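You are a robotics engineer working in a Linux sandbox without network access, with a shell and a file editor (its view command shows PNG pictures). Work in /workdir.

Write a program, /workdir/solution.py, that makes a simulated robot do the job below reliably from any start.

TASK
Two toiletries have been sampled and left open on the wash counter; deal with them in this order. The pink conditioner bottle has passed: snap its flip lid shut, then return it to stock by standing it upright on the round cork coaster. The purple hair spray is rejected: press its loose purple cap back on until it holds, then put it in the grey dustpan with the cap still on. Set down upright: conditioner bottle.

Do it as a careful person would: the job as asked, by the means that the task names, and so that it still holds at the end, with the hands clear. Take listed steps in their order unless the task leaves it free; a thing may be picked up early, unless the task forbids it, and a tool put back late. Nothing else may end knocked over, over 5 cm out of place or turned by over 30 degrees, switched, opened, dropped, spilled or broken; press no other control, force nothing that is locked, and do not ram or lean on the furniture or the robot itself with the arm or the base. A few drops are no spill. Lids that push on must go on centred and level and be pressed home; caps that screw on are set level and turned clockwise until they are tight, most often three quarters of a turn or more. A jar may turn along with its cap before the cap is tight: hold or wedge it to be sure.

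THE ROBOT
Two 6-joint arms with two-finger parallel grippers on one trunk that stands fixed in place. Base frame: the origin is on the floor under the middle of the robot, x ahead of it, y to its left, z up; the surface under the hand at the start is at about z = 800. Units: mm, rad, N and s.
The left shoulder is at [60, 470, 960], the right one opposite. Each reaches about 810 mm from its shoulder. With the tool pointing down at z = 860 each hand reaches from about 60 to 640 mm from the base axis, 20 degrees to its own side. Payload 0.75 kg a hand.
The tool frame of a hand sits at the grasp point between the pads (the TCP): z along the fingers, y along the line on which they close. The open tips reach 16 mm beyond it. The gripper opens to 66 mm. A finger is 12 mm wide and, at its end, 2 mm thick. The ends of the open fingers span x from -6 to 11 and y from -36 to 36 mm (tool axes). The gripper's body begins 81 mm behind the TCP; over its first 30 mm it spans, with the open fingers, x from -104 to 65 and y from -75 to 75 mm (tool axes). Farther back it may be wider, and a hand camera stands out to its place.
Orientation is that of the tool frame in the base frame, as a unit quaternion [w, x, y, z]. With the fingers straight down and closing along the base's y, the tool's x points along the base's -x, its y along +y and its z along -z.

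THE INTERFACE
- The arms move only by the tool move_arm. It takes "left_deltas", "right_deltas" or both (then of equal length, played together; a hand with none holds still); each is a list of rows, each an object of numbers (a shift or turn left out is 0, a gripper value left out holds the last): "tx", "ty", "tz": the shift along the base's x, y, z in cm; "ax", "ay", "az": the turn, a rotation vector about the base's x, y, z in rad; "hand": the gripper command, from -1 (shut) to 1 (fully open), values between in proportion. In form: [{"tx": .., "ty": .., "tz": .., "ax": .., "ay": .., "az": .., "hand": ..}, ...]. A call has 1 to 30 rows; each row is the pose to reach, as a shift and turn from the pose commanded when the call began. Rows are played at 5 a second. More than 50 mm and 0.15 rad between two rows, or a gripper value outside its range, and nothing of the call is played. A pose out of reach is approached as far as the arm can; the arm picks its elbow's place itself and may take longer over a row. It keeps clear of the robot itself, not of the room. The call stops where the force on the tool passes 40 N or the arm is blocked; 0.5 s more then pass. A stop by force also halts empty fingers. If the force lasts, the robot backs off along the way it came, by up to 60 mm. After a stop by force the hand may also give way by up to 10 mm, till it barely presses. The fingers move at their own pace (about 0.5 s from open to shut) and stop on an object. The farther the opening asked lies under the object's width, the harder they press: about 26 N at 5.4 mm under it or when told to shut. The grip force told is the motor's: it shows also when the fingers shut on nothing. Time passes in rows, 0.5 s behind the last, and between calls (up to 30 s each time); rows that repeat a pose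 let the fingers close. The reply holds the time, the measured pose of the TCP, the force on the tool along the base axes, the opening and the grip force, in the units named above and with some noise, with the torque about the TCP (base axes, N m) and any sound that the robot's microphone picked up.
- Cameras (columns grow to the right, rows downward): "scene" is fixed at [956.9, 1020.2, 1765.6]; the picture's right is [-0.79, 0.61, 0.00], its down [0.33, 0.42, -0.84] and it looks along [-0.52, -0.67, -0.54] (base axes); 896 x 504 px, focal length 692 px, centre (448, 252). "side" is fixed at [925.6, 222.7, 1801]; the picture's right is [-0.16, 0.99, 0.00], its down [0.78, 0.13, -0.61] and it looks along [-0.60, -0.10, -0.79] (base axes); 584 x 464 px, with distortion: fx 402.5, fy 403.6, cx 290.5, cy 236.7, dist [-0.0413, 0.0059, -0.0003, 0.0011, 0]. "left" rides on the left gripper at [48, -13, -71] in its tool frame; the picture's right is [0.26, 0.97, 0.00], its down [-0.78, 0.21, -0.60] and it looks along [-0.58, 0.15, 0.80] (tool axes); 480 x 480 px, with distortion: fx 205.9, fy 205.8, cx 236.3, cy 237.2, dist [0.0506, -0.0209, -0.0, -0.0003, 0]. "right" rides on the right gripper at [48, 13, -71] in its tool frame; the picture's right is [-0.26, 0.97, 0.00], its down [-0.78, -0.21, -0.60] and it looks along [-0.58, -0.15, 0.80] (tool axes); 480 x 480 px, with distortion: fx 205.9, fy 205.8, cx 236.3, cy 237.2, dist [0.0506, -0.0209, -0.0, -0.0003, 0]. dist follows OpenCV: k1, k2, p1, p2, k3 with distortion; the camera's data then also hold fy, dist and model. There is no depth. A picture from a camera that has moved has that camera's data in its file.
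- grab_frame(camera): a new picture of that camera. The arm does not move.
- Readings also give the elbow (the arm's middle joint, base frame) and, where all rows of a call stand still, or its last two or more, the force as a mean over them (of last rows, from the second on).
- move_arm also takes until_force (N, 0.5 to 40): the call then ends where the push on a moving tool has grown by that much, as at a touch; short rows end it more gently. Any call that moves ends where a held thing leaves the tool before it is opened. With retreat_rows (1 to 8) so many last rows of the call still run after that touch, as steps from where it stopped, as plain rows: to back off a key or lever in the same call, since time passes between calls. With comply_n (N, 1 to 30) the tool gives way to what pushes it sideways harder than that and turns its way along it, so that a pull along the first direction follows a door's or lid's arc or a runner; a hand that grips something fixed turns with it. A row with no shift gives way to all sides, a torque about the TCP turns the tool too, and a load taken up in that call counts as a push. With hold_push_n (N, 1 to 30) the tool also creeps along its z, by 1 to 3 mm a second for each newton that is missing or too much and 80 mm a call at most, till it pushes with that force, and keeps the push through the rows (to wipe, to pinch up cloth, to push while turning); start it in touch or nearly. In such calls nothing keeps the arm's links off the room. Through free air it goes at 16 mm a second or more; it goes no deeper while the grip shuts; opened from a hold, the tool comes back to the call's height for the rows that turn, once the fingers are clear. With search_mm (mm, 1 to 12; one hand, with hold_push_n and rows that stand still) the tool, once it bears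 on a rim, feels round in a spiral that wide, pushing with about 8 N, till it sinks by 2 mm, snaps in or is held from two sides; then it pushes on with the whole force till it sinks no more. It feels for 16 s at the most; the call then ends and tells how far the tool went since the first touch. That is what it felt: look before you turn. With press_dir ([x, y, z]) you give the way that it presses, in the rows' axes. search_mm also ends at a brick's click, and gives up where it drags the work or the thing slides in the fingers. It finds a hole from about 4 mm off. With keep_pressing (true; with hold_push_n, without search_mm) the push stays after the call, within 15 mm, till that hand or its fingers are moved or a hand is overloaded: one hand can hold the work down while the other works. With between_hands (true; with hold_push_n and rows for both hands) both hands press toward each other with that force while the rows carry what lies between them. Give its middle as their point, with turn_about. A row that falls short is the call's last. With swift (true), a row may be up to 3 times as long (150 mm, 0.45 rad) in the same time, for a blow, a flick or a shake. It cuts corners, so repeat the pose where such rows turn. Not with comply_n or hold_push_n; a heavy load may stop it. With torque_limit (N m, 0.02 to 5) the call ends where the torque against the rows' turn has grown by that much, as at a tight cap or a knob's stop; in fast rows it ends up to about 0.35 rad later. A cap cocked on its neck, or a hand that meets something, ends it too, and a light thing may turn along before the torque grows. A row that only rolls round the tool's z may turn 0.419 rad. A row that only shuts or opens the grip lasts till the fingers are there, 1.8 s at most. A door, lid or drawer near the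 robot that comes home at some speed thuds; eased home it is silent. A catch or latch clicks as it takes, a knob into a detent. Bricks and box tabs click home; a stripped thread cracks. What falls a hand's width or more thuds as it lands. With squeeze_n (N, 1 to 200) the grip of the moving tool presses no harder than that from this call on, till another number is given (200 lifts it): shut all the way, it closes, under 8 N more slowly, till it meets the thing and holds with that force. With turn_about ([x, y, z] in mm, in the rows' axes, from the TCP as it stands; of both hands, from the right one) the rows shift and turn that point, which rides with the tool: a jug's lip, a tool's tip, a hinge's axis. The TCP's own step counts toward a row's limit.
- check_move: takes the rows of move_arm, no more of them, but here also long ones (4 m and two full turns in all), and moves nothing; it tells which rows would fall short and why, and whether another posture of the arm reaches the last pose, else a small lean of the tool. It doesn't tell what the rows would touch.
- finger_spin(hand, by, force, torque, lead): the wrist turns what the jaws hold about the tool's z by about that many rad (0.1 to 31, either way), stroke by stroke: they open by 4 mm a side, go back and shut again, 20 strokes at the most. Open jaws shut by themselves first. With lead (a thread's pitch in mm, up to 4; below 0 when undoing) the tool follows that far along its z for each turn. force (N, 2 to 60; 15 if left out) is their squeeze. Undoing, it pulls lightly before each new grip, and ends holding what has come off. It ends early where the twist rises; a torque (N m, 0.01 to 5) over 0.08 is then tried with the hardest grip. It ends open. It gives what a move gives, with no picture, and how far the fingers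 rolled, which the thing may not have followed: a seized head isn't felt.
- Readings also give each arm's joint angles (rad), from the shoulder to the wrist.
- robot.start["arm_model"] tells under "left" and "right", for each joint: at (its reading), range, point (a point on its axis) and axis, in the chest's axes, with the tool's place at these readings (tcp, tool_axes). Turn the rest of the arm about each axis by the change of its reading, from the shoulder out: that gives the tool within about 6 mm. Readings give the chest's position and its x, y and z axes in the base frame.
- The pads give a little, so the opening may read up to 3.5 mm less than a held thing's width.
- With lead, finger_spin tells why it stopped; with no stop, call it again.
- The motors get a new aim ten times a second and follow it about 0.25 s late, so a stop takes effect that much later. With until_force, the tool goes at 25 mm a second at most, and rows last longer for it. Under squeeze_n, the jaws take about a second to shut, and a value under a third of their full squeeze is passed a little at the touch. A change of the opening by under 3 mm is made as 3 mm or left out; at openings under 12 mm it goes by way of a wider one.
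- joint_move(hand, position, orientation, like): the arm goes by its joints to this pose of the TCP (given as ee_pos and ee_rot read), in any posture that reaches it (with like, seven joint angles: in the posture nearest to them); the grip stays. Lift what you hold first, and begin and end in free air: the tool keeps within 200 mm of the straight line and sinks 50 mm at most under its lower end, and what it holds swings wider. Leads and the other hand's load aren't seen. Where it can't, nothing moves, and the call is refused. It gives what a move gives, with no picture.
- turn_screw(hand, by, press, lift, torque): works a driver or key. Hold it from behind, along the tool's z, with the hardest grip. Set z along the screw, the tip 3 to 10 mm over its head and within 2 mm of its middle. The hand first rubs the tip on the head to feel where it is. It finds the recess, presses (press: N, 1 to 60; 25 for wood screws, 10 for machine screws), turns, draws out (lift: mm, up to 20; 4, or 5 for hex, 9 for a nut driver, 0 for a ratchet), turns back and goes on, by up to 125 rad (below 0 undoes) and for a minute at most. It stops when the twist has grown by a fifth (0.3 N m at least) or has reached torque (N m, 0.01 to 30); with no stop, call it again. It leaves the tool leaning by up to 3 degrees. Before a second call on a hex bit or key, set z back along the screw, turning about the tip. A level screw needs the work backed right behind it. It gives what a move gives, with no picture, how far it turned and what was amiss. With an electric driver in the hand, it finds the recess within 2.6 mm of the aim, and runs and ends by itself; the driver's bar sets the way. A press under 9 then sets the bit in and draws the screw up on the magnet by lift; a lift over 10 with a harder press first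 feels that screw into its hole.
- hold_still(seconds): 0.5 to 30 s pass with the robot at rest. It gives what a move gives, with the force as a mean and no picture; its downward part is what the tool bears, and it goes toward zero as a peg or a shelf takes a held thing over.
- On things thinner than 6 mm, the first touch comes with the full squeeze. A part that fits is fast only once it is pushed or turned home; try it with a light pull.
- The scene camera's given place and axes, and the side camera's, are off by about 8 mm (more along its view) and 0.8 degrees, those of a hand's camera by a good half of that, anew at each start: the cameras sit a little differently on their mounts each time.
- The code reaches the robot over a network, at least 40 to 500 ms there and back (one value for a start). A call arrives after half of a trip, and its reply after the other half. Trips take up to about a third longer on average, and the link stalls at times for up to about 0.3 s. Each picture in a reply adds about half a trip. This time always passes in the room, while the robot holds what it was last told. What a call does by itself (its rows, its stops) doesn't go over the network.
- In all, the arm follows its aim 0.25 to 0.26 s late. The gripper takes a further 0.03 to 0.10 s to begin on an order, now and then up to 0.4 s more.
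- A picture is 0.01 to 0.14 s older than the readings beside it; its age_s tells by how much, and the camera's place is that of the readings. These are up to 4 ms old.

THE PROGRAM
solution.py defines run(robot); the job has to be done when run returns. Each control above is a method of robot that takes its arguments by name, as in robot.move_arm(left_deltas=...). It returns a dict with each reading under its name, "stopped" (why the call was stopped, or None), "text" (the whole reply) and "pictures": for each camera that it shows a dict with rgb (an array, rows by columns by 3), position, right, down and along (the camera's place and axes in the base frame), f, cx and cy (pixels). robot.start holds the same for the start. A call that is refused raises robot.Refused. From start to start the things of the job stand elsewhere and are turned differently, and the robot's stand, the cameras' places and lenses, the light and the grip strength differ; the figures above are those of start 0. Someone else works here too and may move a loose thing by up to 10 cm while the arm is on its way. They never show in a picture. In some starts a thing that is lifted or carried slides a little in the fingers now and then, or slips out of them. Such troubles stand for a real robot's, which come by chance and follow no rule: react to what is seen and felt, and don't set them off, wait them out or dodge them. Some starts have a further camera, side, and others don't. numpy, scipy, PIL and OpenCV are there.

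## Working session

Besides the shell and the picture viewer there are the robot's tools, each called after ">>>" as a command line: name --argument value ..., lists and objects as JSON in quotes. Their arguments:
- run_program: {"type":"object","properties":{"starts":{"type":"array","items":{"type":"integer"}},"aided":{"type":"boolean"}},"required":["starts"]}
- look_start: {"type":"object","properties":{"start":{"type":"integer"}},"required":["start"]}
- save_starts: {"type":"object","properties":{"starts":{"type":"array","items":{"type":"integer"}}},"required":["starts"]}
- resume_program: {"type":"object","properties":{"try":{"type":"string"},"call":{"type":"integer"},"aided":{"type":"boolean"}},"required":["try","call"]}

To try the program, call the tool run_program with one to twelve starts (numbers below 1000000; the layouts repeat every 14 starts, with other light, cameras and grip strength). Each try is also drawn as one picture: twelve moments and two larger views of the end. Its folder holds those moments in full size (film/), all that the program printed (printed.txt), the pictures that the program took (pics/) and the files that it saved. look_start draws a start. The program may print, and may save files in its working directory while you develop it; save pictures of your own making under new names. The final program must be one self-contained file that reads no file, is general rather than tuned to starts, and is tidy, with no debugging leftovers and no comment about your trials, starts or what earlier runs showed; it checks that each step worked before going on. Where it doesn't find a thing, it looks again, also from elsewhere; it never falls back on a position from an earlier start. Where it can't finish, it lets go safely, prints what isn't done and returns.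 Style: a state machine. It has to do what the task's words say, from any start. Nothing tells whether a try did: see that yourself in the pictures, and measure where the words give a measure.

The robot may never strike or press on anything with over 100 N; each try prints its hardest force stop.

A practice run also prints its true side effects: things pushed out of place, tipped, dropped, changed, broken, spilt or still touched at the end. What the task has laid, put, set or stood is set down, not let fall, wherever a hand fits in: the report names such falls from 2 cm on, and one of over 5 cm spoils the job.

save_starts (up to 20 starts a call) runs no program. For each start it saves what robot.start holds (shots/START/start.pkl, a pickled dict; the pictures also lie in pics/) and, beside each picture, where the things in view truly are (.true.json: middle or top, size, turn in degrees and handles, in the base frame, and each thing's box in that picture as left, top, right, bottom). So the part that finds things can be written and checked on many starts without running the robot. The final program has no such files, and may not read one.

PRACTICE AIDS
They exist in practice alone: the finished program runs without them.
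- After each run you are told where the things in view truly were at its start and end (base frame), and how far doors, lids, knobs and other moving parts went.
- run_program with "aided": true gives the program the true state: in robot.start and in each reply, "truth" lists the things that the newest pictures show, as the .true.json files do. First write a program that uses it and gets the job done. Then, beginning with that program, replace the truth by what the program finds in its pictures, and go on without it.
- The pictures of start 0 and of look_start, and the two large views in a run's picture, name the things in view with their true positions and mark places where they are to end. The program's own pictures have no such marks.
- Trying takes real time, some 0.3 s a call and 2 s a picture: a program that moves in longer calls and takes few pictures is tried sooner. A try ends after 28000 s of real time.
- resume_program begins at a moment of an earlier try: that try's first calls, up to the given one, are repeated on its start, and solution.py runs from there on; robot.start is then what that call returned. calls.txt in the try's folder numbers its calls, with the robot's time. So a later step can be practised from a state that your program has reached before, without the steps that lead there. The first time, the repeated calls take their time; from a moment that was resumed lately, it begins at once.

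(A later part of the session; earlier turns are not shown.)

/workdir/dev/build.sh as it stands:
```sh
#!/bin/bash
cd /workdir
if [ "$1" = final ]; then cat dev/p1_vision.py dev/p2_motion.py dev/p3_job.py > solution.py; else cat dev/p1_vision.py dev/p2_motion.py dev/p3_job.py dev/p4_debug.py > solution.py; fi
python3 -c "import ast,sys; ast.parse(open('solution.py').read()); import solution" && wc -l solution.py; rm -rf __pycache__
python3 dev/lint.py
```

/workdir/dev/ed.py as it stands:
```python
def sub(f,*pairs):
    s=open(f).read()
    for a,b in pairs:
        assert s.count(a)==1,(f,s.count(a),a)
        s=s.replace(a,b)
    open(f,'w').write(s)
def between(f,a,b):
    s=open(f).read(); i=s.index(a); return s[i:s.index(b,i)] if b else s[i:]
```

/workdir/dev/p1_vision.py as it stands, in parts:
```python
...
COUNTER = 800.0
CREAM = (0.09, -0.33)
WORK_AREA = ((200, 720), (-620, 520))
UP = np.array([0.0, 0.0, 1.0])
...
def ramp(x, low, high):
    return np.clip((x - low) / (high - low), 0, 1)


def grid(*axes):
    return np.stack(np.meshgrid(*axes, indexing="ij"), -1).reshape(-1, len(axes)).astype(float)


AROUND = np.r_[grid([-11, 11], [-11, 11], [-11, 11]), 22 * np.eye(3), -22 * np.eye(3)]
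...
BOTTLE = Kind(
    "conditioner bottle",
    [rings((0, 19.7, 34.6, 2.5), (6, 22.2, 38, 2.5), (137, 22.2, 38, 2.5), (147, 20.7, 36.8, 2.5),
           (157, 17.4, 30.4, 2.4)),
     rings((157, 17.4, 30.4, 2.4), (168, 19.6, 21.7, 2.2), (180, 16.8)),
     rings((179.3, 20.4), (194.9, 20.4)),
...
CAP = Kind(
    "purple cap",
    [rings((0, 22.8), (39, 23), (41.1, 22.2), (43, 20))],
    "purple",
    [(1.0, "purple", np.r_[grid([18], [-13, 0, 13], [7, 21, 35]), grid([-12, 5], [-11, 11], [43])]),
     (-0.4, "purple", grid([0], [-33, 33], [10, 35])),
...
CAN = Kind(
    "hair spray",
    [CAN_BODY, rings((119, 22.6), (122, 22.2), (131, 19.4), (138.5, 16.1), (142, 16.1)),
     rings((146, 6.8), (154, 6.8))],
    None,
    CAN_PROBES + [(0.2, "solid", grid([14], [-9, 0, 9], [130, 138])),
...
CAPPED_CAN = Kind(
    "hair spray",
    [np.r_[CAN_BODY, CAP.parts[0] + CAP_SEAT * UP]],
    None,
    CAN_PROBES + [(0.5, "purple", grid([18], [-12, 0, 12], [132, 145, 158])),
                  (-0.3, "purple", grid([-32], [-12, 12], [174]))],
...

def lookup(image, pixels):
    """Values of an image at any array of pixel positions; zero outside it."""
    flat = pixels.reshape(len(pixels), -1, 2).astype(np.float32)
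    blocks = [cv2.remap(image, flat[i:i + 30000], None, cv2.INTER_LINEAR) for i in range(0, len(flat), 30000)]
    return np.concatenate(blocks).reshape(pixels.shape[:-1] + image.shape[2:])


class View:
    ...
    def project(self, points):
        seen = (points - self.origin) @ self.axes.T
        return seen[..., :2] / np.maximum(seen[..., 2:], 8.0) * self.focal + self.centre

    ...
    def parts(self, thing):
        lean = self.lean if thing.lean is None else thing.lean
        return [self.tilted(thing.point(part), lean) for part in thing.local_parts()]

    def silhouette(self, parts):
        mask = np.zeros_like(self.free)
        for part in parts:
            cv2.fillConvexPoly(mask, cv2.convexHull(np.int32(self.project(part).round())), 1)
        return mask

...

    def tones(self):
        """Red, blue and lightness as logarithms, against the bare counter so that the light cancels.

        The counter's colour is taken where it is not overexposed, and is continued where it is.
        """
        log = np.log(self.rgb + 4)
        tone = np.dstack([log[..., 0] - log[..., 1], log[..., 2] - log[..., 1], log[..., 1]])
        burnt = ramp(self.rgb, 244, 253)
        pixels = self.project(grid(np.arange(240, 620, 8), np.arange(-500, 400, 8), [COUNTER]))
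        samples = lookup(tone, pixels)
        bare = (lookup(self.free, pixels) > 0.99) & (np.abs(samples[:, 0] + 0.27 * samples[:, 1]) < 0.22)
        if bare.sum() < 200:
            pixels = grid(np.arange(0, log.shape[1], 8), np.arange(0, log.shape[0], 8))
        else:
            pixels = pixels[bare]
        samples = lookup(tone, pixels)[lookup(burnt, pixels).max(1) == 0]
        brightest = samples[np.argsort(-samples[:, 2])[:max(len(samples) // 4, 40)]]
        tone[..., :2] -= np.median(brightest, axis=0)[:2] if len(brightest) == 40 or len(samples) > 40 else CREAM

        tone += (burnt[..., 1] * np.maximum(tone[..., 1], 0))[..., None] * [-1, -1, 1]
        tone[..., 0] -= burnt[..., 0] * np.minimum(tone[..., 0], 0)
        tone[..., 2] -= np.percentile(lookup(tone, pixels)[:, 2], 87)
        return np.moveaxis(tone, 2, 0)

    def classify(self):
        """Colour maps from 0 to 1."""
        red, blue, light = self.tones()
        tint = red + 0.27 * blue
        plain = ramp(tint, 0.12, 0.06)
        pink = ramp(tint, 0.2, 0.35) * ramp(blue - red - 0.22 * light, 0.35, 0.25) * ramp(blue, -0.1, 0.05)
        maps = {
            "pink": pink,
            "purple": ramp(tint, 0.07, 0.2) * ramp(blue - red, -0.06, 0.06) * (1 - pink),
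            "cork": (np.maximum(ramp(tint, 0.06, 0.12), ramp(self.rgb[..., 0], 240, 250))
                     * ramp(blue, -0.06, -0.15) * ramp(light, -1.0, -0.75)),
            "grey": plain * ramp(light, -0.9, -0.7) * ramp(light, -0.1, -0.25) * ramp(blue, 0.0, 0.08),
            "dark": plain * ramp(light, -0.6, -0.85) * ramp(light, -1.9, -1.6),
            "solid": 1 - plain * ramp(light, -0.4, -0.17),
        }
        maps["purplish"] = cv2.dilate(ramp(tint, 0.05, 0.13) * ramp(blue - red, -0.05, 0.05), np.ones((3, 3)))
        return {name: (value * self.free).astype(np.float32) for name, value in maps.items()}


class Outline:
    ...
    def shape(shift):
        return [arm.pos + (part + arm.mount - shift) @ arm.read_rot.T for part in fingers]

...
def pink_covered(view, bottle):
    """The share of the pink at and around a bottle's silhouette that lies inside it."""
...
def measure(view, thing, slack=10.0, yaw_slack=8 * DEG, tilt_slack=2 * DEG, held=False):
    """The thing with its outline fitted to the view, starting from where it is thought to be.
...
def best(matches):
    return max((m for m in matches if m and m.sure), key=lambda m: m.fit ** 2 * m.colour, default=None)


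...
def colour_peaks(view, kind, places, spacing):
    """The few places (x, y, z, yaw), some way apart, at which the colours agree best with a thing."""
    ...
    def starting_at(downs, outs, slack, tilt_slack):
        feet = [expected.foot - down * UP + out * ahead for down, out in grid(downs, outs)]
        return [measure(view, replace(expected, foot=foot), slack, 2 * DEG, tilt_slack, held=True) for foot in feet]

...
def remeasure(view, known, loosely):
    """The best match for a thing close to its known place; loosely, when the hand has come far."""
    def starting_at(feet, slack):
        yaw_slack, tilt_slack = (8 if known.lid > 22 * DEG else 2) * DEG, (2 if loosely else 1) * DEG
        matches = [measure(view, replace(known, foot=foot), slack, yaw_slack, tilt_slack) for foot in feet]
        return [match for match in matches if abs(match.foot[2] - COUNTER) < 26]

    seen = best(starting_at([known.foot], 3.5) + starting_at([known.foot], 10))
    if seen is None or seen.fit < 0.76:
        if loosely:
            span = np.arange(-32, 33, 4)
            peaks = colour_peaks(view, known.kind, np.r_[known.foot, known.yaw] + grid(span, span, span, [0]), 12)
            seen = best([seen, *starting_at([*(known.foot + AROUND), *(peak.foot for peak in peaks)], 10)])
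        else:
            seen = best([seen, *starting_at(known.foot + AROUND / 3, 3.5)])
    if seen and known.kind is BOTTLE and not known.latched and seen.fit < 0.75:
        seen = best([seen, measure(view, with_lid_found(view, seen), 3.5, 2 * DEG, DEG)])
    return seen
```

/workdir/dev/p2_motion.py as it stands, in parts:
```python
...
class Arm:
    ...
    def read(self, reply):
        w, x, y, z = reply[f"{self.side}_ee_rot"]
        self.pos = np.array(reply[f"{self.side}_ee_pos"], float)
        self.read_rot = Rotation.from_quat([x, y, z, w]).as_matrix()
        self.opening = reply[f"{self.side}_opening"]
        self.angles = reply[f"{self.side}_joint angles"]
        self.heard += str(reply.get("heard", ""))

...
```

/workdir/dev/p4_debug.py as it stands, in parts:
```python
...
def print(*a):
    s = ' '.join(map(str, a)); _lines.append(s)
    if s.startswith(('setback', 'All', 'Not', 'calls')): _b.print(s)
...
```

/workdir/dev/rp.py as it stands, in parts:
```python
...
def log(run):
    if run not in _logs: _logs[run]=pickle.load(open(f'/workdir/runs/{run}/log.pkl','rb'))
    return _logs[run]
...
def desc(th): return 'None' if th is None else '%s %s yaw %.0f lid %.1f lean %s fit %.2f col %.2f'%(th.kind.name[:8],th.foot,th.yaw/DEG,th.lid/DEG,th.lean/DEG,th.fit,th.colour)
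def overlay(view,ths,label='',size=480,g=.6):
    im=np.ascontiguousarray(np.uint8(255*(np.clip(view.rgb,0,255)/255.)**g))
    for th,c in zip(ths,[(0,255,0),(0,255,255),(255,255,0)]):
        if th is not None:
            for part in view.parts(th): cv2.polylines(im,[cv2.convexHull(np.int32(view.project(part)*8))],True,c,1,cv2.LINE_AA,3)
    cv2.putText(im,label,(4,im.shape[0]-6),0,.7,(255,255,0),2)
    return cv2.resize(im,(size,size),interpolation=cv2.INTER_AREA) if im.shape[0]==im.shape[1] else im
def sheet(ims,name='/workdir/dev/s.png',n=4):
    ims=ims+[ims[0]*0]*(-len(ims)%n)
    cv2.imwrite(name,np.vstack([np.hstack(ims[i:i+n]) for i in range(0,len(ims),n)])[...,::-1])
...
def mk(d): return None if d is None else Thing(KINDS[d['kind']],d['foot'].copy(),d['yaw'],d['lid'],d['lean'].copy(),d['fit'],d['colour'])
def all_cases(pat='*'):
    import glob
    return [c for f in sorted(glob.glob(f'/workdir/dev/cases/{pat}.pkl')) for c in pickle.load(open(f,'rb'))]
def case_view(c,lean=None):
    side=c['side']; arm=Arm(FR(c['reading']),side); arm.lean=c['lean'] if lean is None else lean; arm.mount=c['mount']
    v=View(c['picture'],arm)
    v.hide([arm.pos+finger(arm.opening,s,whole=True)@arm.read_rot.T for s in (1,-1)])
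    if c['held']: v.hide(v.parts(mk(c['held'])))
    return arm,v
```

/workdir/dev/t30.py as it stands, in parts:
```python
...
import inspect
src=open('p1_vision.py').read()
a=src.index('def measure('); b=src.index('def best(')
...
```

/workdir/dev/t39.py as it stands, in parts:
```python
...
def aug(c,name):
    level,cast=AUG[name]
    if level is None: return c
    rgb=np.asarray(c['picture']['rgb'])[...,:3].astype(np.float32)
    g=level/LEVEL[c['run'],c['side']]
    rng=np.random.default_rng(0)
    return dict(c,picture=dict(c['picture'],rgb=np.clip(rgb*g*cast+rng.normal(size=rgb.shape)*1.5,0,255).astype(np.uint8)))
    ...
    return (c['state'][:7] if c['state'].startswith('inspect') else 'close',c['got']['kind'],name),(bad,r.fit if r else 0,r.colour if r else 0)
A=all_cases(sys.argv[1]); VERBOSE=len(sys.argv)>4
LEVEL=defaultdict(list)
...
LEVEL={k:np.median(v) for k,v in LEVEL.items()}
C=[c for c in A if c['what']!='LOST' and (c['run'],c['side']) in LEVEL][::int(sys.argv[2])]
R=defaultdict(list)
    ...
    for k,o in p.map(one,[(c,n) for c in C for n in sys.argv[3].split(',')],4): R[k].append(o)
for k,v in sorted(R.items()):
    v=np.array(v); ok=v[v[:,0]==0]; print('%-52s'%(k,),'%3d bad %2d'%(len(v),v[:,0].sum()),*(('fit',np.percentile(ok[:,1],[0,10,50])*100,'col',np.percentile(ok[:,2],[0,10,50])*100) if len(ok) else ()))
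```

```bash
cd /workdir/dev; python3 - <<'E'
from ed import *
old=between('p1_vision.py','    def tones(self):','    def classify(self):')
new='''    def tones(self):
        """Tint, blue and lightness as logarithms, against the bare counter so that the light cancels.

        The counter's colour is taken where it is not overexposed, and is continued where it is.
        """
        red, green, blue = np.moveaxis(np.log(self.rgb + 4), 2, 0)
        tint, blue, light = red - green + GREY_SLOPE * (blue - green), blue - green, green
        burnt = ramp(self.rgb, 244, 253)
        pixels = self.project(grid(np.arange(240, 620, 8), np.arange(-500, 400, 8), [COUNTER]))
        pixels = pixels[(lookup(self.free, pixels) > 0.99) & (np.abs(lookup(tint, pixels)) < 0.22)]
        if len(pixels) < 200:
            pixels = grid(np.arange(0, light.shape[1], 8), np.arange(0, light.shape[0], 8))
        spoilt = lookup(burnt, pixels).max(1) > 0
        brightest = pixels[np.lexsort([-lookup(light, pixels), spoilt])[:max(np.sum(~spoilt) // 4, 40)]]
        tint = tint - np.median(lookup(tint, brightest))
        blue = blue - np.percentile(lookup(blue, brightest), max(50 - 80 * spoilt.mean(), 15))

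        lost = burnt[..., 1] * np.maximum(blue, 0)
        tint, blue, light = tint - (1 + GREY_SLOPE) * lost, blue - lost, light + lost
        tint -= burnt[..., 0] * np.minimum(tint, 0)
        return tint, blue, light - np.percentile(lookup(light, pixels), 87)

'''
sub('p1_vision.py',(old,new),
("""        red, blue, light = self.tones()
        tint = red + 0.27 * blue
""","""        tint, blue, light = self.tones()
        red = tint - GREY_SLOPE * blue
"""),("CREAM = (0.09, -0.33)\n",""),
("def lookup(image, pixels):","GREY_SLOPE = 0.27  # white and grey things lose so much red as they gain blue, which leaves them no tint\n\n\ndef lookup(image, pixels):"))
E
sed -i "s/^for k,v in sorted(R.items()):$/for k,v in sorted(R.items()):\n    if not np.array(v)[:,0].any() and np.array(v)[:,1].min()>.66 and np.array(v)[:,2].min()>.55: continue/" t39.py
sed -i "s/^C=\[c for c in A if c\['what'\]!='LOST' and (c\['run'\],c\['side'\]) in LEVEL\]\[::int(sys.argv\[2\])\]/C=[c for i,c in enumerate(A) if (c['run'],c['side']) in LEVEL and (i%int(sys.argv[2])==0 or c['what']=='LOST' or c['state'][:7]=='inspect' and c['got']['kind'] in ('coaster','dustpan') and c['side']=='left')]/" t39.py
time python3 t39.py '021*' 5 plain,bright,glare,dim,blue,warm v | cut -c1-220
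```

```text
glare 021_start3000 4 inspect_bottle conditio [533.1 124.4 796.6] yaw 1 lid 111.9 lean [-0.1 -1.3] fit 0.79 col 0.89 -> None
plain 021_start3000 107 fit_cap hair spr [ 418.3 -203.3  790.2] yaw 0 lid 0.0 lean [2.5 4.5] fit 0.68 col 0.65 -> hair spr [ 417.2 -204.7  798.2] yaw 0 lid 0.0 lean [1.7 5. ] fit 0.76 col 0.65
bright 021_start3000 107 fit_cap hair spr [ 418.3 -203.3  790.2] yaw 0 lid 0.0 lean [2.5 4.5] fit 0.68 col 0.65 -> hair spr [ 418.  -204.9  797.3] yaw 0 lid 0.0 lean [1.6 4.9] fit 0.75 col 0.65
glare 021_start3000 107 fit_cap hair spr [ 418.3 -203.3  790.2] yaw 0 lid 0.0 lean [2.5 4.5] fit 0.68 col 0.65 -> hair spr [ 418.4 -205.2  796.9] yaw 0 lid 0.0 lean [1.4 4.8] fit 0.76 col 0.65
dim 021_start3000 107 fit_cap hair spr [ 418.3 -203.3  790.2] yaw 0 lid 0.0 lean [2.5 4.5] fit 0.68 col 0.65 -> hair spr [ 417.4 -204.8  798.1] yaw 0 lid 0.0 lean [1.6 4.8] fit 0.76 col 0.65
glare 021_start3001 79 inspect_bottle coaster [357.8 109.8 802.7] yaw 0 lid 0.0 lean [-1.9 -1.4] fit 0.84 col 0.82 -> None
glare 021_start3002 28 inspect_bottle conditio [473.2 154.7 802.8] yaw -0 lid 47.0 lean [2.4 1.7] fit 0.81 col 0.85 -> None
bright 021_start3002 94 inspect_bottle conditio [285.4 191.4 811.8] yaw -1 lid 0.0 lean [1.2 0.6] fit 0.75 col 0.75 -> None
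bright 021_start3002 95 inspect_bottle coaster [291.8 195.9 805.1] yaw 0 lid 0.0 lean [1.2 0.6] fit 0.86 col 0.89 -> None
glare 021_start3002 95 inspect_bottle coaster [291.8 195.9 805.1] yaw 0 lid 0.0 lean [1.2 0.6] fit 0.86 col 0.89 -> None
glare 021_start3003 81 inspect_bottle coaster [312.1 158.4 806.1] yaw 0 lid 0.0 lean [-1.5 -0.8] fit 0.86 col 0.82 -> None
glare 021_start3005 36 inspect_bottle conditio [530.3 117.3 800.8] yaw 178 lid 0.0 lean [ 1.7 -1.7] fit 0.77 col 0.86 -> None
bright 021_start3005 83 inspect_bottle coaster [351.2 157.8 802.7] yaw 0 lid 0.0 lean [ 0.2 -2.3] fit 0.85 col 0.73 -> None
glare 021_start3005 83 inspect_bottle coaster [351.2 157.8 802.7] yaw 0 lid 0.0 lean [ 0.2 -2.3] fit 0.85 col 0.73 -> None
glare 021_start3006 83 inspect_bottle coaster [319.9 269.7 801.1] yaw 0 lid 0.0 lean [-3.  -1.5] fit 0.81 col 0.66 -> None
glare 021_start3007 4 inspect_bottle conditio [530.5 134.  796. ] yaw 363 lid 114.1 lean [ 1.5 -3.9] fit 0.79 col 0.87 -> None
glare 021_start3007 33 inspect_bottle conditio [534.5 133.4 799. ] yaw 2 lid 0.6 lean [ 1.5 -4.8] fit 0.81 col 0.87 -> None
glare 021_start3007 83 inspect_bottle coaster [358.6 173.1 801.1] yaw 0 lid 0.0 lean [-0.3 -5.7] fit 0.83 col 0.64 -> None
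warm 021_start3007 83 inspect_bottle coaster [358.6 173.1 801.1] yaw 0 lid 0.0 lean [-0.3 -5.7] fit 0.83 col 0.64 -> None
glare 021_start3008 35 inspect_bottle conditio [486.1 165.8 801.5] yaw 0 lid 4.3 lean [-0.6  0. ] fit 0.80 col 0.92 -> None
glare 021_start3008 83 inspect_bottle coaster [311.8 212.2 803.6] yaw 0 lid 0.0 lean [-1.  -0.5] fit 0.86 col 0.82 -> None
glare 021_start3009 4 inspect_bottle conditio [489.7 119.7 798.5] yaw -0 lid 116.8 lean [-2.8  0.4] fit 0.79 col 0.90 -> None
glare 021_start3009 48 take_bottle conditio [464.9 115.8 784.8] yaw 358 lid 0.0 lean [-0.9  0.2] fit 0.80 col 0.99 -> conditio [466.7 109.9 781.2] yaw 358 lid 0.0 lean [-1.  -1.7] fit 0.76 col 1.00
glare 021_start3009 84 inspect_bottle coaster [314.  166.8 804. ] yaw 0 lid 0.0 lean [-3.4  1.1] fit 0.84 col 0.72 -> None
glare 021_start3010 44 inspect_bottle dustpan [419.4 -75.8 797. ] yaw 89 lid 0.0 lean [0.  2.8] fit 0.75 col 0.77 -> None
glare 021_start3010 83 inspect_bottle coaster [354.2 104.8 803.7] yaw 0 lid 0.0 lean [-2.1  2.1] fit 0.86 col 0.85 -> None
glare 021_start3011 93 inspect_bottle conditio [283.7 123.6 806.6] yaw 4 lid -2.0 lean [ 2.6 -2. ] fit 0.66 col 0.93 -> conditio [283.2 117.4 785.1] yaw 68 lid -9.8 lean [ 1.1 -0.4] fit 0.52 col 0.38
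plain 021_start3011 123 fit_cap hair spr [ 303.9 -378.7  792.4] yaw 0 lid 0.0 lean [5.2 3. ] fit 0.63 col 0.99 -> hair spr [ 299.9 -378.7  803.5] yaw 0 lid 0.0 lean [5.3 1.3] fit 0.80 col 0.96
bright 021_start3011 123 fit_cap hair spr [ 303.9 -378.7  792.4] yaw 0 lid 0.0 lean [5.2 3. ] fit 0.63 col 0.99 -> hair spr [ 299.9 -378.8  803.1] yaw 0 lid 0.0 lean [5.4 1.5] fit 0.76 col 0.92
glare 021_start3000 32 inspect_bottle conditio [534.8 123.2 797.9] yaw 361 lid 0.0 lean [-0.5 -1.6] fit 0.81 col 0.91 -> None
glare 021_start3000 79 inspect_bottle coaster [349.  181.8 796.3] yaw 0 lid 0.0 lean [ 0.9 -0.4] fit 0.84 col 0.73 -> None
blue 021_start3000 107 fit_cap hair spr [ 418.3 -203.3  790.2] yaw 0 lid 0.0 lean [2.5 4.5] fit 0.68 col 0.65 -> hair spr [ 417.6 -204.7  797.9] yaw 0 lid 0.0 lean [1.6 4.8] fit 0.76 col 0.65
warm 021_start3000 107 fit_cap hair spr [ 418.3 -203.3  790.2] yaw 0 lid 0.0 lean [2.5 4.5] fit 0.68 col 0.65 -> hair spr [ 417.6 -204.8  797.7] yaw 0 lid 0.0 lean [1.6 5. ] fit 0.76 col 0.65
glare 021_start3001 32 inspect_bottle conditio [531.5  67.7 799.6] yaw -0 lid 0.0 lean [-0.4 -0.6] fit 0.82 col 0.87 -> None
glare 021_start3002 43 inspect_bottle conditio [473.6 154.6 803.4] yaw -0 lid 3.2 lean [2.5 1.7] fit 0.83 col 0.82 -> None
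glare 021_start3002 94 inspect_bottle conditio [285.4 191.4 811.8] yaw -1 lid 0.0 lean [1.2 0.6] fit 0.75 col 0.75 -> None
warm 021_start3002 94 inspect_bottle conditio [285.4 191.4 811.8] yaw -1 lid 0.0 lean [1.2 0.6] fit 0.75 col 0.75 -> None
glare 021_start3009 83 inspect_bottle conditio [320.9 169.1 808.8] yaw 2 lid 0.0 lean [-3.4  1.1] fit 0.78 col 0.93 -> None
glare 021_start3010 82 inspect_bottle conditio [352.9 108.1 814.6] yaw 2 lid 0.0 lean [-2.1  2.1] fit 0.76 col 0.93 -> None
glare 021_start3011 9 tip_lid conditio [492.   76.  806.3] yaw 2 lid 120.0 lean [ 2.1 -0.9] fit 0.61 col 0.31 -> None
glare 021_start3011 52 inspect_bottle coaster [289.2 127.  793.5] yaw 0 lid 0.0 lean [ 2.7 -2. ] fit 0.80 col 0.58 -> None
glare 021_start3011 58 inspect_bottle dustpan [370.4 -67.9 797.5] yaw 91 lid 0.0 lean [ 2.8 -2.6] fit 0.79 col 0.38 -> None
bright 021_start3011 93 inspect_bottle conditio [283.7 123.6 806.6] yaw 4 lid -2.0 lean [ 2.6 -2. ] fit 0.66 col 0.93 -> conditio [285.6 115.4 784.9] yaw 69 lid -8.5 lean [ 1. -1.] fit 0.58 col 0.57
glare 021_start3011 123 fit_cap hair spr [ 303.9 -378.7  792.4] yaw 0 lid 0.0 lean [5.2 3. ] fit 0.63 col 0.99 -> hair spr [ 299.5 -378.7  803.1] yaw 0 lid 0.0 lean [5.5 1.8] fit 0.74 col 0.93
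dim 021_start3011 123 fit_cap hair spr [ 303.9 -378.7  792.4] yaw 0 lid 0.0 lean [5.2 3. ] fit 0.63 col 0.99 -> hair spr [ 299.8 -378.7  803.5] yaw 0 lid 0.0 lean [5.4 1.3] fit 0.79 col 0.89
blue 021_start3011 123 fit_cap hair spr [ 303.9 -378.7  792.4] yaw 0 lid 0.0 lean [5.2 3. ] fit 0.63 col 0.99 -> hair spr [ 299.8 -378.7  803.5] yaw 0 lid 0.0 lean [5.4 1.3] fit 0.79 col 0.95
warm 021_start3011 123 fit_cap hair spr [ 303.9 -378.7  792.4] yaw 0 lid 0.0 lean [5.2 3. ] fit 0.63 col 0.99 -> hair spr [ 299.8 -378.7  803.5] yaw 0 lid 0.0 lean [5.4 1.3] fit 0.79 col 0.95
('close', 'conditioner bottle', 'blue')               46 bad  0 fit [70.  76.9 80.1] col [53.7 79.  92.6]
('close', 'conditioner bottle', 'bright')             46 bad  0 fit [63.3 70.2 78.7] col [71.3 78.6 88.1]
('close', 'conditioner bottle', 'dim')                46 bad  0 fit [62.5 74.2 79.5] col [35.1 75.  91.8]
('close', 'conditioner bottle', 'glare')              46 bad  2 fit [57.4 67.2 78. ] col [61.1 76.8 84.8]
('close', 'conditioner bottle', 'warm')               46 bad  0 fit [71.5 75.  79.7] col [40.6 71.5 86.4]
('close', 'hair spray', 'blue')                       12 bad  2 fit [70.7 74.2 76.9] col [79.5 81.5 94.3]
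('close', 'hair spray', 'bright')                     12 bad  2 fit [65.5 67.5 71.4] col [81.4 82.2 93.9]
('close', 'hair spray', 'dim')                        12 bad  2 fit [70.5 72.  76. ] col [79.2 81.2 93.8]
('close', 'hair spray', 'glare')                      12 bad  2 fit [61.2 62.4 66.8] col [76.5 78.2 85.6]
('close', 'hair spray', 'plain')                      12 bad  2 fit [70.8 73.  76.7] col [79.4 81.2 92.9]
('close', 'hair spray', 'warm')                       12 bad  2 fit [72.2 73.5 76.4] col [79.5 81.3 94.4]
('inspect', 'coaster', 'blue')                        24 bad  0 fit [79.2 82.8 84.9] col [55.  65.7 87.7]
('inspect', 'coaster', 'bright')                      24 bad  2 fit [71.6 76.3 83.4] col [40.4 46.8 87.3]
('inspect', 'coaster', 'dim')                         24 bad  0 fit [77.1 82.6 84.4] col [53.7 66.9 88.8]
('inspect', 'coaster', 'glare')                       24 bad 11 fit [71.7 74.6 83.5] col [37.4 42.8 75.1]
('inspect', 'coaster', 'plain')                       24 bad  0 fit [78.7 82.7 84.7] col [51.6 66.9 92.3]
('inspect', 'coaster', 'warm')                        24 bad  1 fit [76.6 79.2 83.9] col [39.9 49.4 72.1]
('inspect', 'conditioner bottle', 'blue')             15 bad  0 fit [65.6 74.4 79.6] col [66.6 81.1 87.6]
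('inspect', 'conditioner bottle', 'bright')           15 bad  2 fit [60.8 68.1 72.7] col [41.2 46.4 86.2]
('inspect', 'conditioner bottle', 'dim')              15 bad  0 fit [63.6 73.5 79.1] col [75.3 81.9 87.8]
('inspect', 'conditioner bottle', 'glare')            15 bad 14 fit [78.2 78.2 78.2] col [84. 84. 84.]
('inspect', 'conditioner bottle', 'plain')            15 bad  0 fit [64.2 74.6 79.4] col [66.1 77.4 87.4]
('inspect', 'conditioner bottle', 'warm')             15 bad  1 fit [64.  74.6 78.9] col [50.7 62.  87. ]
('inspect', 'dustpan', 'blue')                        22 bad  0 fit [62.2 73.2 76.6] col [48.  85.5 94.8]
('inspect', 'dustpan', 'dim')                         22 bad  0 fit [64.4 73.  76.4] col [36.8 64.1 84.9]
('inspect', 'dustpan', 'glare')                       22 bad  2 fit [66.7 71.  74.8] col [42.2 55.7 70.4]
('inspect', 'dustpan', 'plain')                       22 bad  0 fit [64.4 73.2 76.4] col [60.9 68.1 91.3]
('inspect', 'dustpan', 'warm')                        22 bad  0 fit [63.2 73.5 76.7] col [77.3 78.3 91.8]
real	1m19.168s
user	2m26.854s
sys	0m5.910s
```

```bash
cd /workdir/dev; python3 - <<'E'
from ed import *
old=between('p1_vision.py','    def classify(self):','        maps["purplish"]')
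new='''    def classify(self):
        """Colour maps from 0 to 1. Overexposed red may be any redder than it shows."""
        tint, blue, light = self.tones()
        violet = (1 + GREY_SLOPE) * blue - tint
        plain, burnt = ramp(tint, 0.12, 0.06), ramp(self.rgb[..., 0], 240, 250)
        pink = (ramp(tint + 0.1 * burnt, 0.2, 0.35) * ramp(violet - 0.22 * light - 0.3 * burnt, 0.35, 0.25)
                * ramp(blue, -0.1, 0.05))
        maps = {
            "pink": pink,
            "purple": ramp(tint, 0.07, 0.2) * ramp(violet, -0.06, 0.06) * (1 - pink),
            "cork": ramp(tint + 0.1 * burnt, 0.06, 0.12) * ramp(blue, -0.06, -0.15) * ramp(light, -1.0, -0.75),
            "grey": plain * ramp(light, -0.9, -0.7) * ramp(light, -0.1, -0.25) * ramp(blue, 0.0, 0.08),
            "dark": plain * ramp(light, -0.6, -0.85) * ramp(light, -1.9, -1.6),
            "solid": 1 - plain * ramp(light, -0.4, -0.17),
        }
'''
sub('p1_vision.py',(old,new),("ramp(tint, 0.05, 0.13) * ramp(blue - red, -0.05, 0.05)","ramp(tint, 0.05, 0.13) * ramp(violet, -0.05, 0.05)"),
("max(50 - 80 * spoilt.mean(), 15)","max(50 - 60 * spoilt.mean(), 22)"),
("""    if seen is None or seen.fit < 0.76:
        if loosely:
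            span = np.arange(-32, 33, 4)
            peaks = colour_peaks(view, known.kind, np.r_[known.foot, known.yaw] + grid(span, span, span, [0]), 12)
            seen = best([seen, *starting_at([*(known.foot + AROUND), *(peak.foot for peak in peaks)], 10)])
        else:
            seen = best([seen, *starting_at(known.foot + AROUND / 3, 3.5)])
""","""    if loosely and (seen is None or seen.fit < 0.76):
        span = np.arange(-32, 33, 4)
        peaks = colour_peaks(view, known.kind, np.r_[known.foot, known.yaw] + grid(span, span, span, [0]), 12)
        seen = best([seen, *starting_at([*(known.foot + AROUND), *(peak.foot for peak in peaks)], 10)])
    if seen is None or seen.fit < 0.76:
        seen = best([seen, *starting_at((seen if seen and loosely else known).foot + AROUND / 3, 3.5)])
"""))
E
time python3 t39.py '021*' 5 plain,bright,glare,dim,warm v | cut -c1-200 | grep -v -E "fit_cap|^glare"
```

```text
bright 021_start3002 94 inspect_bottle conditio [285.4 191.4 811.8] yaw -1 lid 0.0 lean [1.2 0.6] fit 0.75 col 0.75 -> None
('close', 'conditioner bottle', 'bright')             46 bad  0 fit [63.8 72.  78.8] col [70.5 78.6 90.3]
('close', 'conditioner bottle', 'dim')                46 bad  0 fit [62.5 74.2 79.5] col [35.1 75.  91.8]
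('close', 'conditioner bottle', 'glare')              46 bad  2 fit [63.  72.9 79.7] col [74.1 80.4 93.4]
('close', 'conditioner bottle', 'warm')               46 bad  0 fit [72.7 75.4 79.9] col [52.8 74.7 90.9]
('close', 'hair spray', 'bright')                     12 bad  2 fit [65.5 67.5 71.4] col [81.4 81.6 92. ]
('close', 'hair spray', 'dim')                        12 bad  2 fit [70.5 72.  76. ] col [79.2 81.2 93.8]
('close', 'hair spray', 'glare')                      12 bad  2 fit [61.2 62.4 66.8] col [76.2 77.3 85.5]
('close', 'hair spray', 'plain')                      12 bad  2 fit [70.8 73.  76.7] col [79.4 81.2 92.9]
('close', 'hair spray', 'warm')                       12 bad  2 fit [72.2 73.5 76.4] col [79.5 81.3 94.4]
('inspect', 'coaster', 'bright')                      24 bad  0 fit [77.9 78.8 83.3] col [42.6 49.7 68.3]
('inspect', 'coaster', 'dim')                         24 bad  0 fit [77.1 82.6 84.4] col [53.7 66.9 88.8]
('inspect', 'coaster', 'glare')                       24 bad 10 fit [74.  77.4 82.9] col [35.4 37.4 55. ]
('inspect', 'coaster', 'plain')                       24 bad  0 fit [80.3 82.8 84.7] col [54.5 66.9 90.3]
('inspect', 'conditioner bottle', 'bright')           15 bad  1 fit [61.7 69.3 78.1] col [80.2 82.6 87.2]
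('inspect', 'conditioner bottle', 'dim')              15 bad  0 fit [63.6 73.5 79.1] col [75.3 81.9 87.8]
('inspect', 'conditioner bottle', 'glare')            15 bad  1 fit [55.6 59.3 66.2] col [56.2 59.3 66.8]
('inspect', 'conditioner bottle', 'warm')             15 bad  0 fit [67.9 74.9 78. ] col [35.1 80.  87.3]
('inspect', 'dustpan', 'bright')                      22 bad  0 fit [68.5 73.2 77.9] col [53.2 54.5 65.5]
('inspect', 'dustpan', 'dim')                         22 bad  0 fit [64.4 73.  76.4] col [36.8 64.1 84.9]
('inspect', 'dustpan', 'glare')                       22 bad  2 fit [66.9 71.4 75.3] col [40.9 54.1 66.7]
('inspect', 'dustpan', 'plain')                       22 bad  0 fit [64.4 73.3 76.4] col [60.9 67.9 90.7]
('inspect', 'dustpan', 'warm')                        22 bad  0 fit [63.  73.2 76.6] col [60.3 70.9 90.5]
real	1m6.966s
user	2m2.246s
sys	0m6.057s
```

```bash
cd /workdir/dev; cat > t40.py <<'E'
from rp import *
src=open('t39.py').read().split('C=[c for')[0].replace("sys.argv[1]","'021*'"); exec(src)
ims=[]
for run,n,name in [('021_start3002',94,'plain'),('021_start3002',94,'bright'),('021_start3011',93,'plain'),('021_start3005',83,'bright')]:
    c=next(c for c in A if c['run']==run and c['n']==n); g=mk(c['got']); arm,v=case_view(aug(c,name),g.lean)
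    m=measure(v,g); print(run,name,desc(m), g.kind is BOTTLE and pink_covered(v,m))
    ims.append(overlay(v,[m],name,g=1))
    ims.append(np.uint8(255*np.dstack([v.colours['pink'],v.colours['cork'],v.colours['purple']])))
sheet(ims)
E
python3 t40.py; cd ..; dev/build.sh final; sed -n 1,60p dev/t1.py
```

```text
021_start3002 plain conditio [285.9 191.1 811.2] yaw -1 lid -0.9 lean [1.3 0.6] fit 0.74 col 0.75 0.99956924
021_start3002 bright conditio [285.4 191.9 810.4] yaw -2 lid -1.1 lean [1.5 0.6] fit 0.66 col 0.34 0.99917537
021_start3011 plain conditio [284.2 123.6 807.3] yaw 4 lid -3.3 lean [ 2.5 -2.1] fit 0.70 col 0.85 0.999533
021_start3005 bright coaster [351.5 158.  803.5] yaw 0 lid 0.0 lean [ 0.2 -2.3] fit 0.59 col 0.34 False
1337 solution.py
unused globals set()
import sys,time; sys.path.insert(0,'dev')
from p1_vision import *; from data import shot,tcp,show,pickle; from truth import truth; from sheet import sheet
np.set_printoptions(precision=2,suppress=True,linewidth=170)
class FA:
    def __init__(s,r,side):
        s.pos,s.read_rot,s.opening=tcp(r,side); s.lean=np.zeros(2); s.mount=np.zeros(3)
def hv(pic,a):
    v=View(pic,a); v.hide([a.pos+finger(a.opening,sd,True)@a.read_rot.T for sd in(1,-1)]); return v
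def tru(s):
    T={}
    for k in range(s%14,60,14): T.update(truth(k))
    b=np.array(T['conditioner bottle']['centre'])
    return {BOTTLE:b,CAP:b+[-190,-350,0],CAN:np.array(T['hair spray can']['centre']),COASTER:b+[-180,50,0],DUSTPAN:b+[-110,-140,0]}
if __name__=='__main__':
  kinds=[globals()[k] for k in sys.argv[1].split(',')]; R={k:[] for k in kinds}; bad=[]
  for s in range(int(sys.argv[2]),int(sys.argv[3])):
    d=shot(s); T=tru(s)
    for c in('scene','side','right'):
        v=hv(d['pictures'][c],FA(d,c)) if c=='right' else View(d['pictures'][c])
        for k in kinds:
            t0=time.time(); m=search(v,k); dt=time.time()-t0
            if m is None: R[k].append((s,c,-1,0,0,0,dt)); continue
            e=apart(m.foot,T[k]); R[k].append((s,c,e,m.fit,m.colour,0,dt,np.degrees(m.yaw),np.degrees(m.lid)))
            wrong=e>60 or (k is BOTTLE and (abs((m.yaw+np.pi)%(2*np.pi)-np.pi)>.3 or m.lid<1.5)) or (k is DUSTPAN and abs(m.yaw-np.pi/2)>.2)
            R[k][-1]+=(wrong,)
            if wrong or m.fit*m.colour<.25:
                L=Outline(v,v.parts(m),k.layered)
                if len(L.at):
                    ce=L.at.mean(0); r=max(60,np.ptp(L.at,axis=0).max()*.7); bad.append((show(v,[L],150/r,(ce[0]-r,ce[1]-r,ce[0]+r,ce[1]+r)),'%s %d %s e%.0f q%.2f s%.2f'%('BAD' if wrong else 'low',s,c,e,m.fit,m.colour)))
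  for k in kinds:
    ok=[r for r in R[k] if r[2]>=0 and not r[-1]]; no=[r for r in R[k] if r[2]>=0 and r[-1]]
    print(k.name,'ok',len(ok),'wrong',len(no),'none',[r[:2] for r in R[k] if r[2]<0 and r[1]!='right'],sum(r[2]<0 and r[1]=='right' for r in R[k]),'time',np.mean([r[6] for r in R[k]]))
    print('  ok err/q/score pct',np.percentile([[r[2],r[3],r[4],r[3]*r[4]] for r in ok],[0,5,50,95,100],axis=0).T.ravel())
    print('  wrong',[(r[0],r[1],int(r[2]),round(float(r[3]),2),round(float(r[4]),2)) for r in sorted(no,key=lambda r:-r[3]*r[4])[:10]])
  if bad: sheet([b[0] for b in bad[:30]],6,sys.argv[4] if len(sys.argv)>4 else 'dev/s.png',[b[1] for b in bad[:30]])
```

View /workdir/dev/s.png

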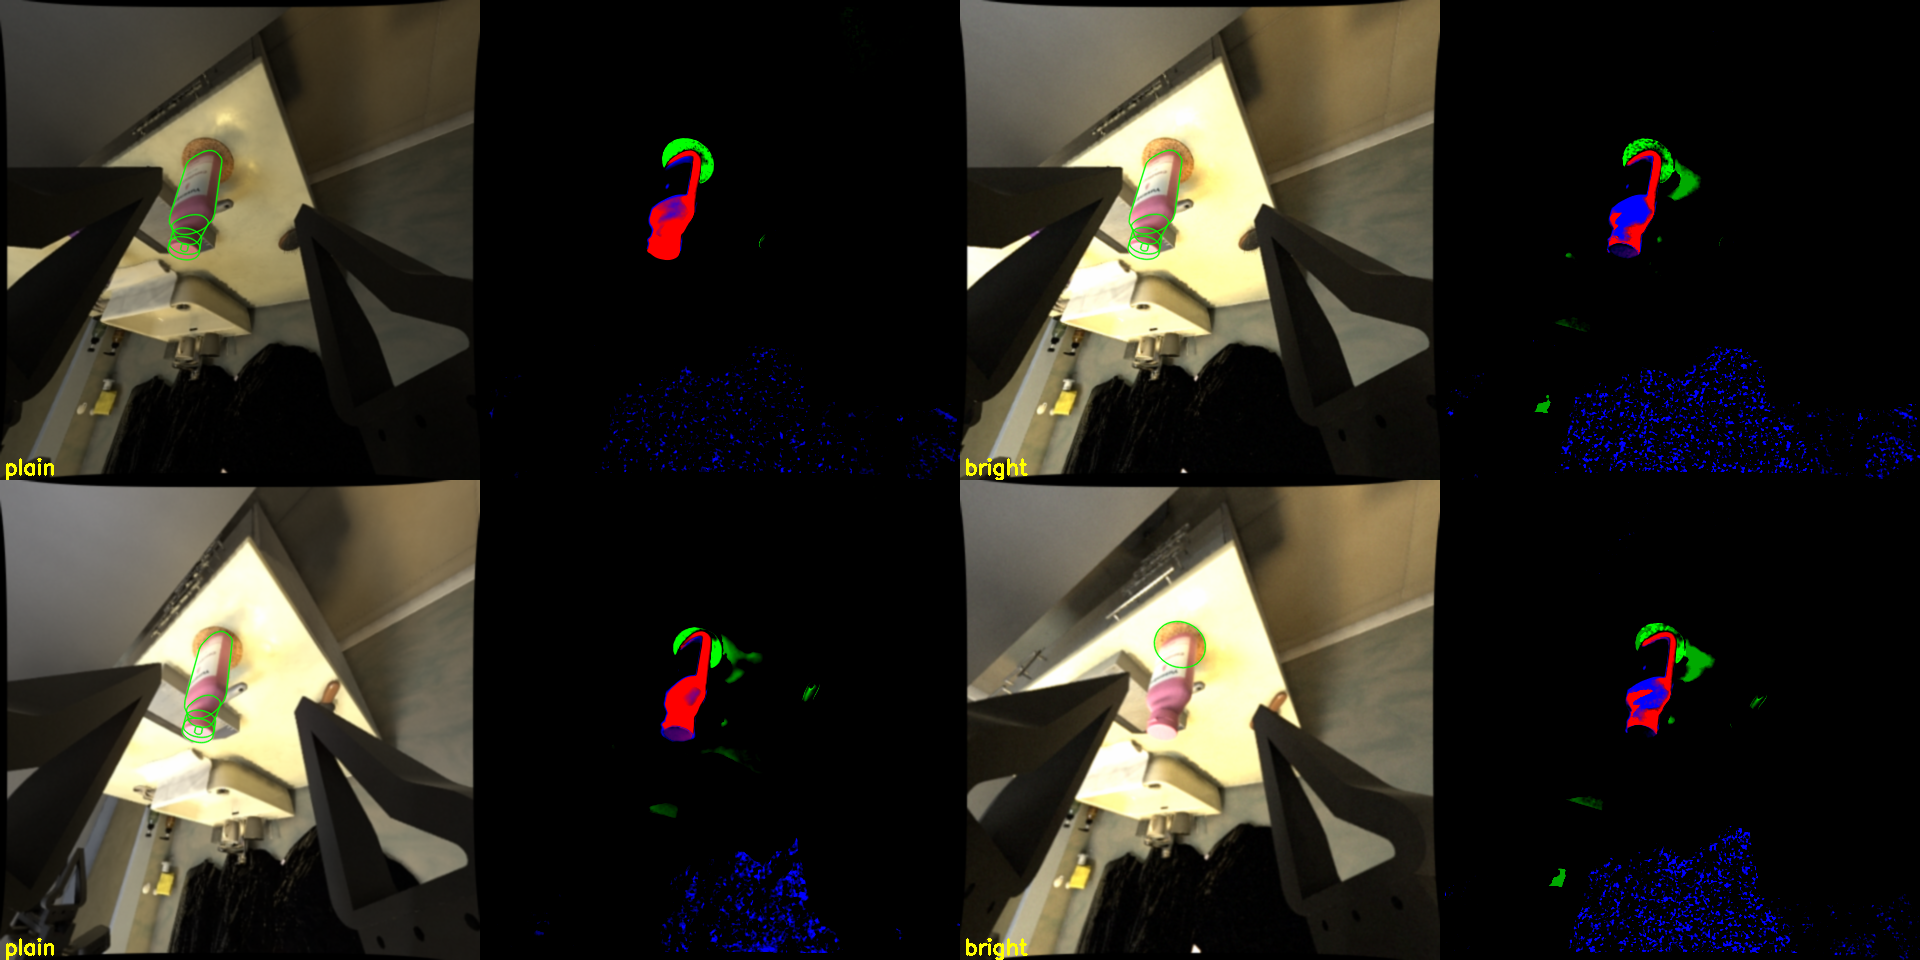

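```bash
cd /workdir/dev; cat > t42.py <<'E'
from rp import *
from collections import defaultdict
import pickle
D=defaultdict(list); rng=np.random.default_rng(0)
for c in all_cases('0[12]*'):
    if c['run']<'017' or c['what']=='LOST': continue
    g=mk(c['got'])
    if g.kind not in (BOTTLE,CAP,CAPPED_CAN,CAN) or g.fit<.7 or rng.random()>(1 if c['state'][:7]=='inspect' else .35): continue
    arm,v=case_view(c,g.lean); t,b,l=v.tones(); P=v.parts(g)
    m=cv2.erode(v.silhouette(P[1:] if g.kind is BOTTLE else P)*v.free,np.ones((5,5)))>0
    m&=t>.2
    if m.sum()<60: continue
    k=rng.choice(m.sum(),60); d=np.linalg.norm(g.foot+.7*g.kind.height*UP-v.origin)
    D[g.kind is BOTTLE,c['got']['kind'],d>160].append(np.c_[t[m],b[m],l[m]][k])
pickle.dump(dict(D),open('px.pkl','wb'))
im=np.zeros((3,600,600,3),np.float32)
for k,v in sorted(D.items()):
    v=np.array(v); t,b,l=np.moveaxis(v,2,0); vi=1.27*b-t; s=vi-.22*l
    print(k,len(v),'pixels',np.percentile(s,[1,10,50,90,99])*100,'picture medians',np.percentile(np.median(s,1),[0,5,50,95,100])*100)
    for i,(x,y) in enumerate([(vi*300+300,-l*130+60),(t*400,500-b*300),(t*400,-l*130+60)]):
        np.add.at(im[i,...,0 if k[0] else 1 if k[1]=='purple cap' else 2],(np.clip(y,0,599).astype(int).ravel(),np.clip(x,0,599).astype(int).ravel()),1)
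sheet([np.uint8(np.clip(cv2.GaussianBlur(i,(0,0),1.2)*700,0,255)) for i in im],n=3)
E
python3 t42.py
```

```text
(False, 'hair spray', np.False_) 25 pixels [27.9 33.6 44.1 63.9 87.5] picture medians [35.2 35.5 43.7 58.7 70.1]
(False, 'hair spray', np.True_) 44 pixels [ 0.  32.2 51.5 66.4 80.5] picture medians [35.6 42.1 52.6 63.1 67.8]
(False, 'hair spray+cap', np.False_) 66 pixels [ 19.   47.7  84.6 108.9 122.9] picture medians [ 61.7  67.9  84.  100.4 110.6]
(False, 'hair spray+cap', np.True_) 72 pixels [ 18.8  47.8  74.1  98.9 109. ] picture medians [49.9 60.7 74.1 85.8 98.1]
(False, 'purple cap', np.False_) 80 pixels [ 33.4  53.3  83.9 109.5 129.7] picture medians [ 44.3  60.1  85.9 110.7 117.1]
(False, 'purple cap', np.True_) 41 pixels [38.3 55.6 69.4 77.8 88.5] picture medians [52.8 62.6 69.9 73.4 74.9]
(True, 'conditioner bottle', np.False_) 114 pixels [-30.3 -17.6   1.1  18.4  35.5] picture medians [-26.1 -20.9   2.1  13.8  17.9]
(True, 'conditioner bottle', np.True_) 168 pixels [-15.7  -7.7   8.8  21.7  29.2] picture medians [-15.8  -1.3   9.7  19.   24.6]
```

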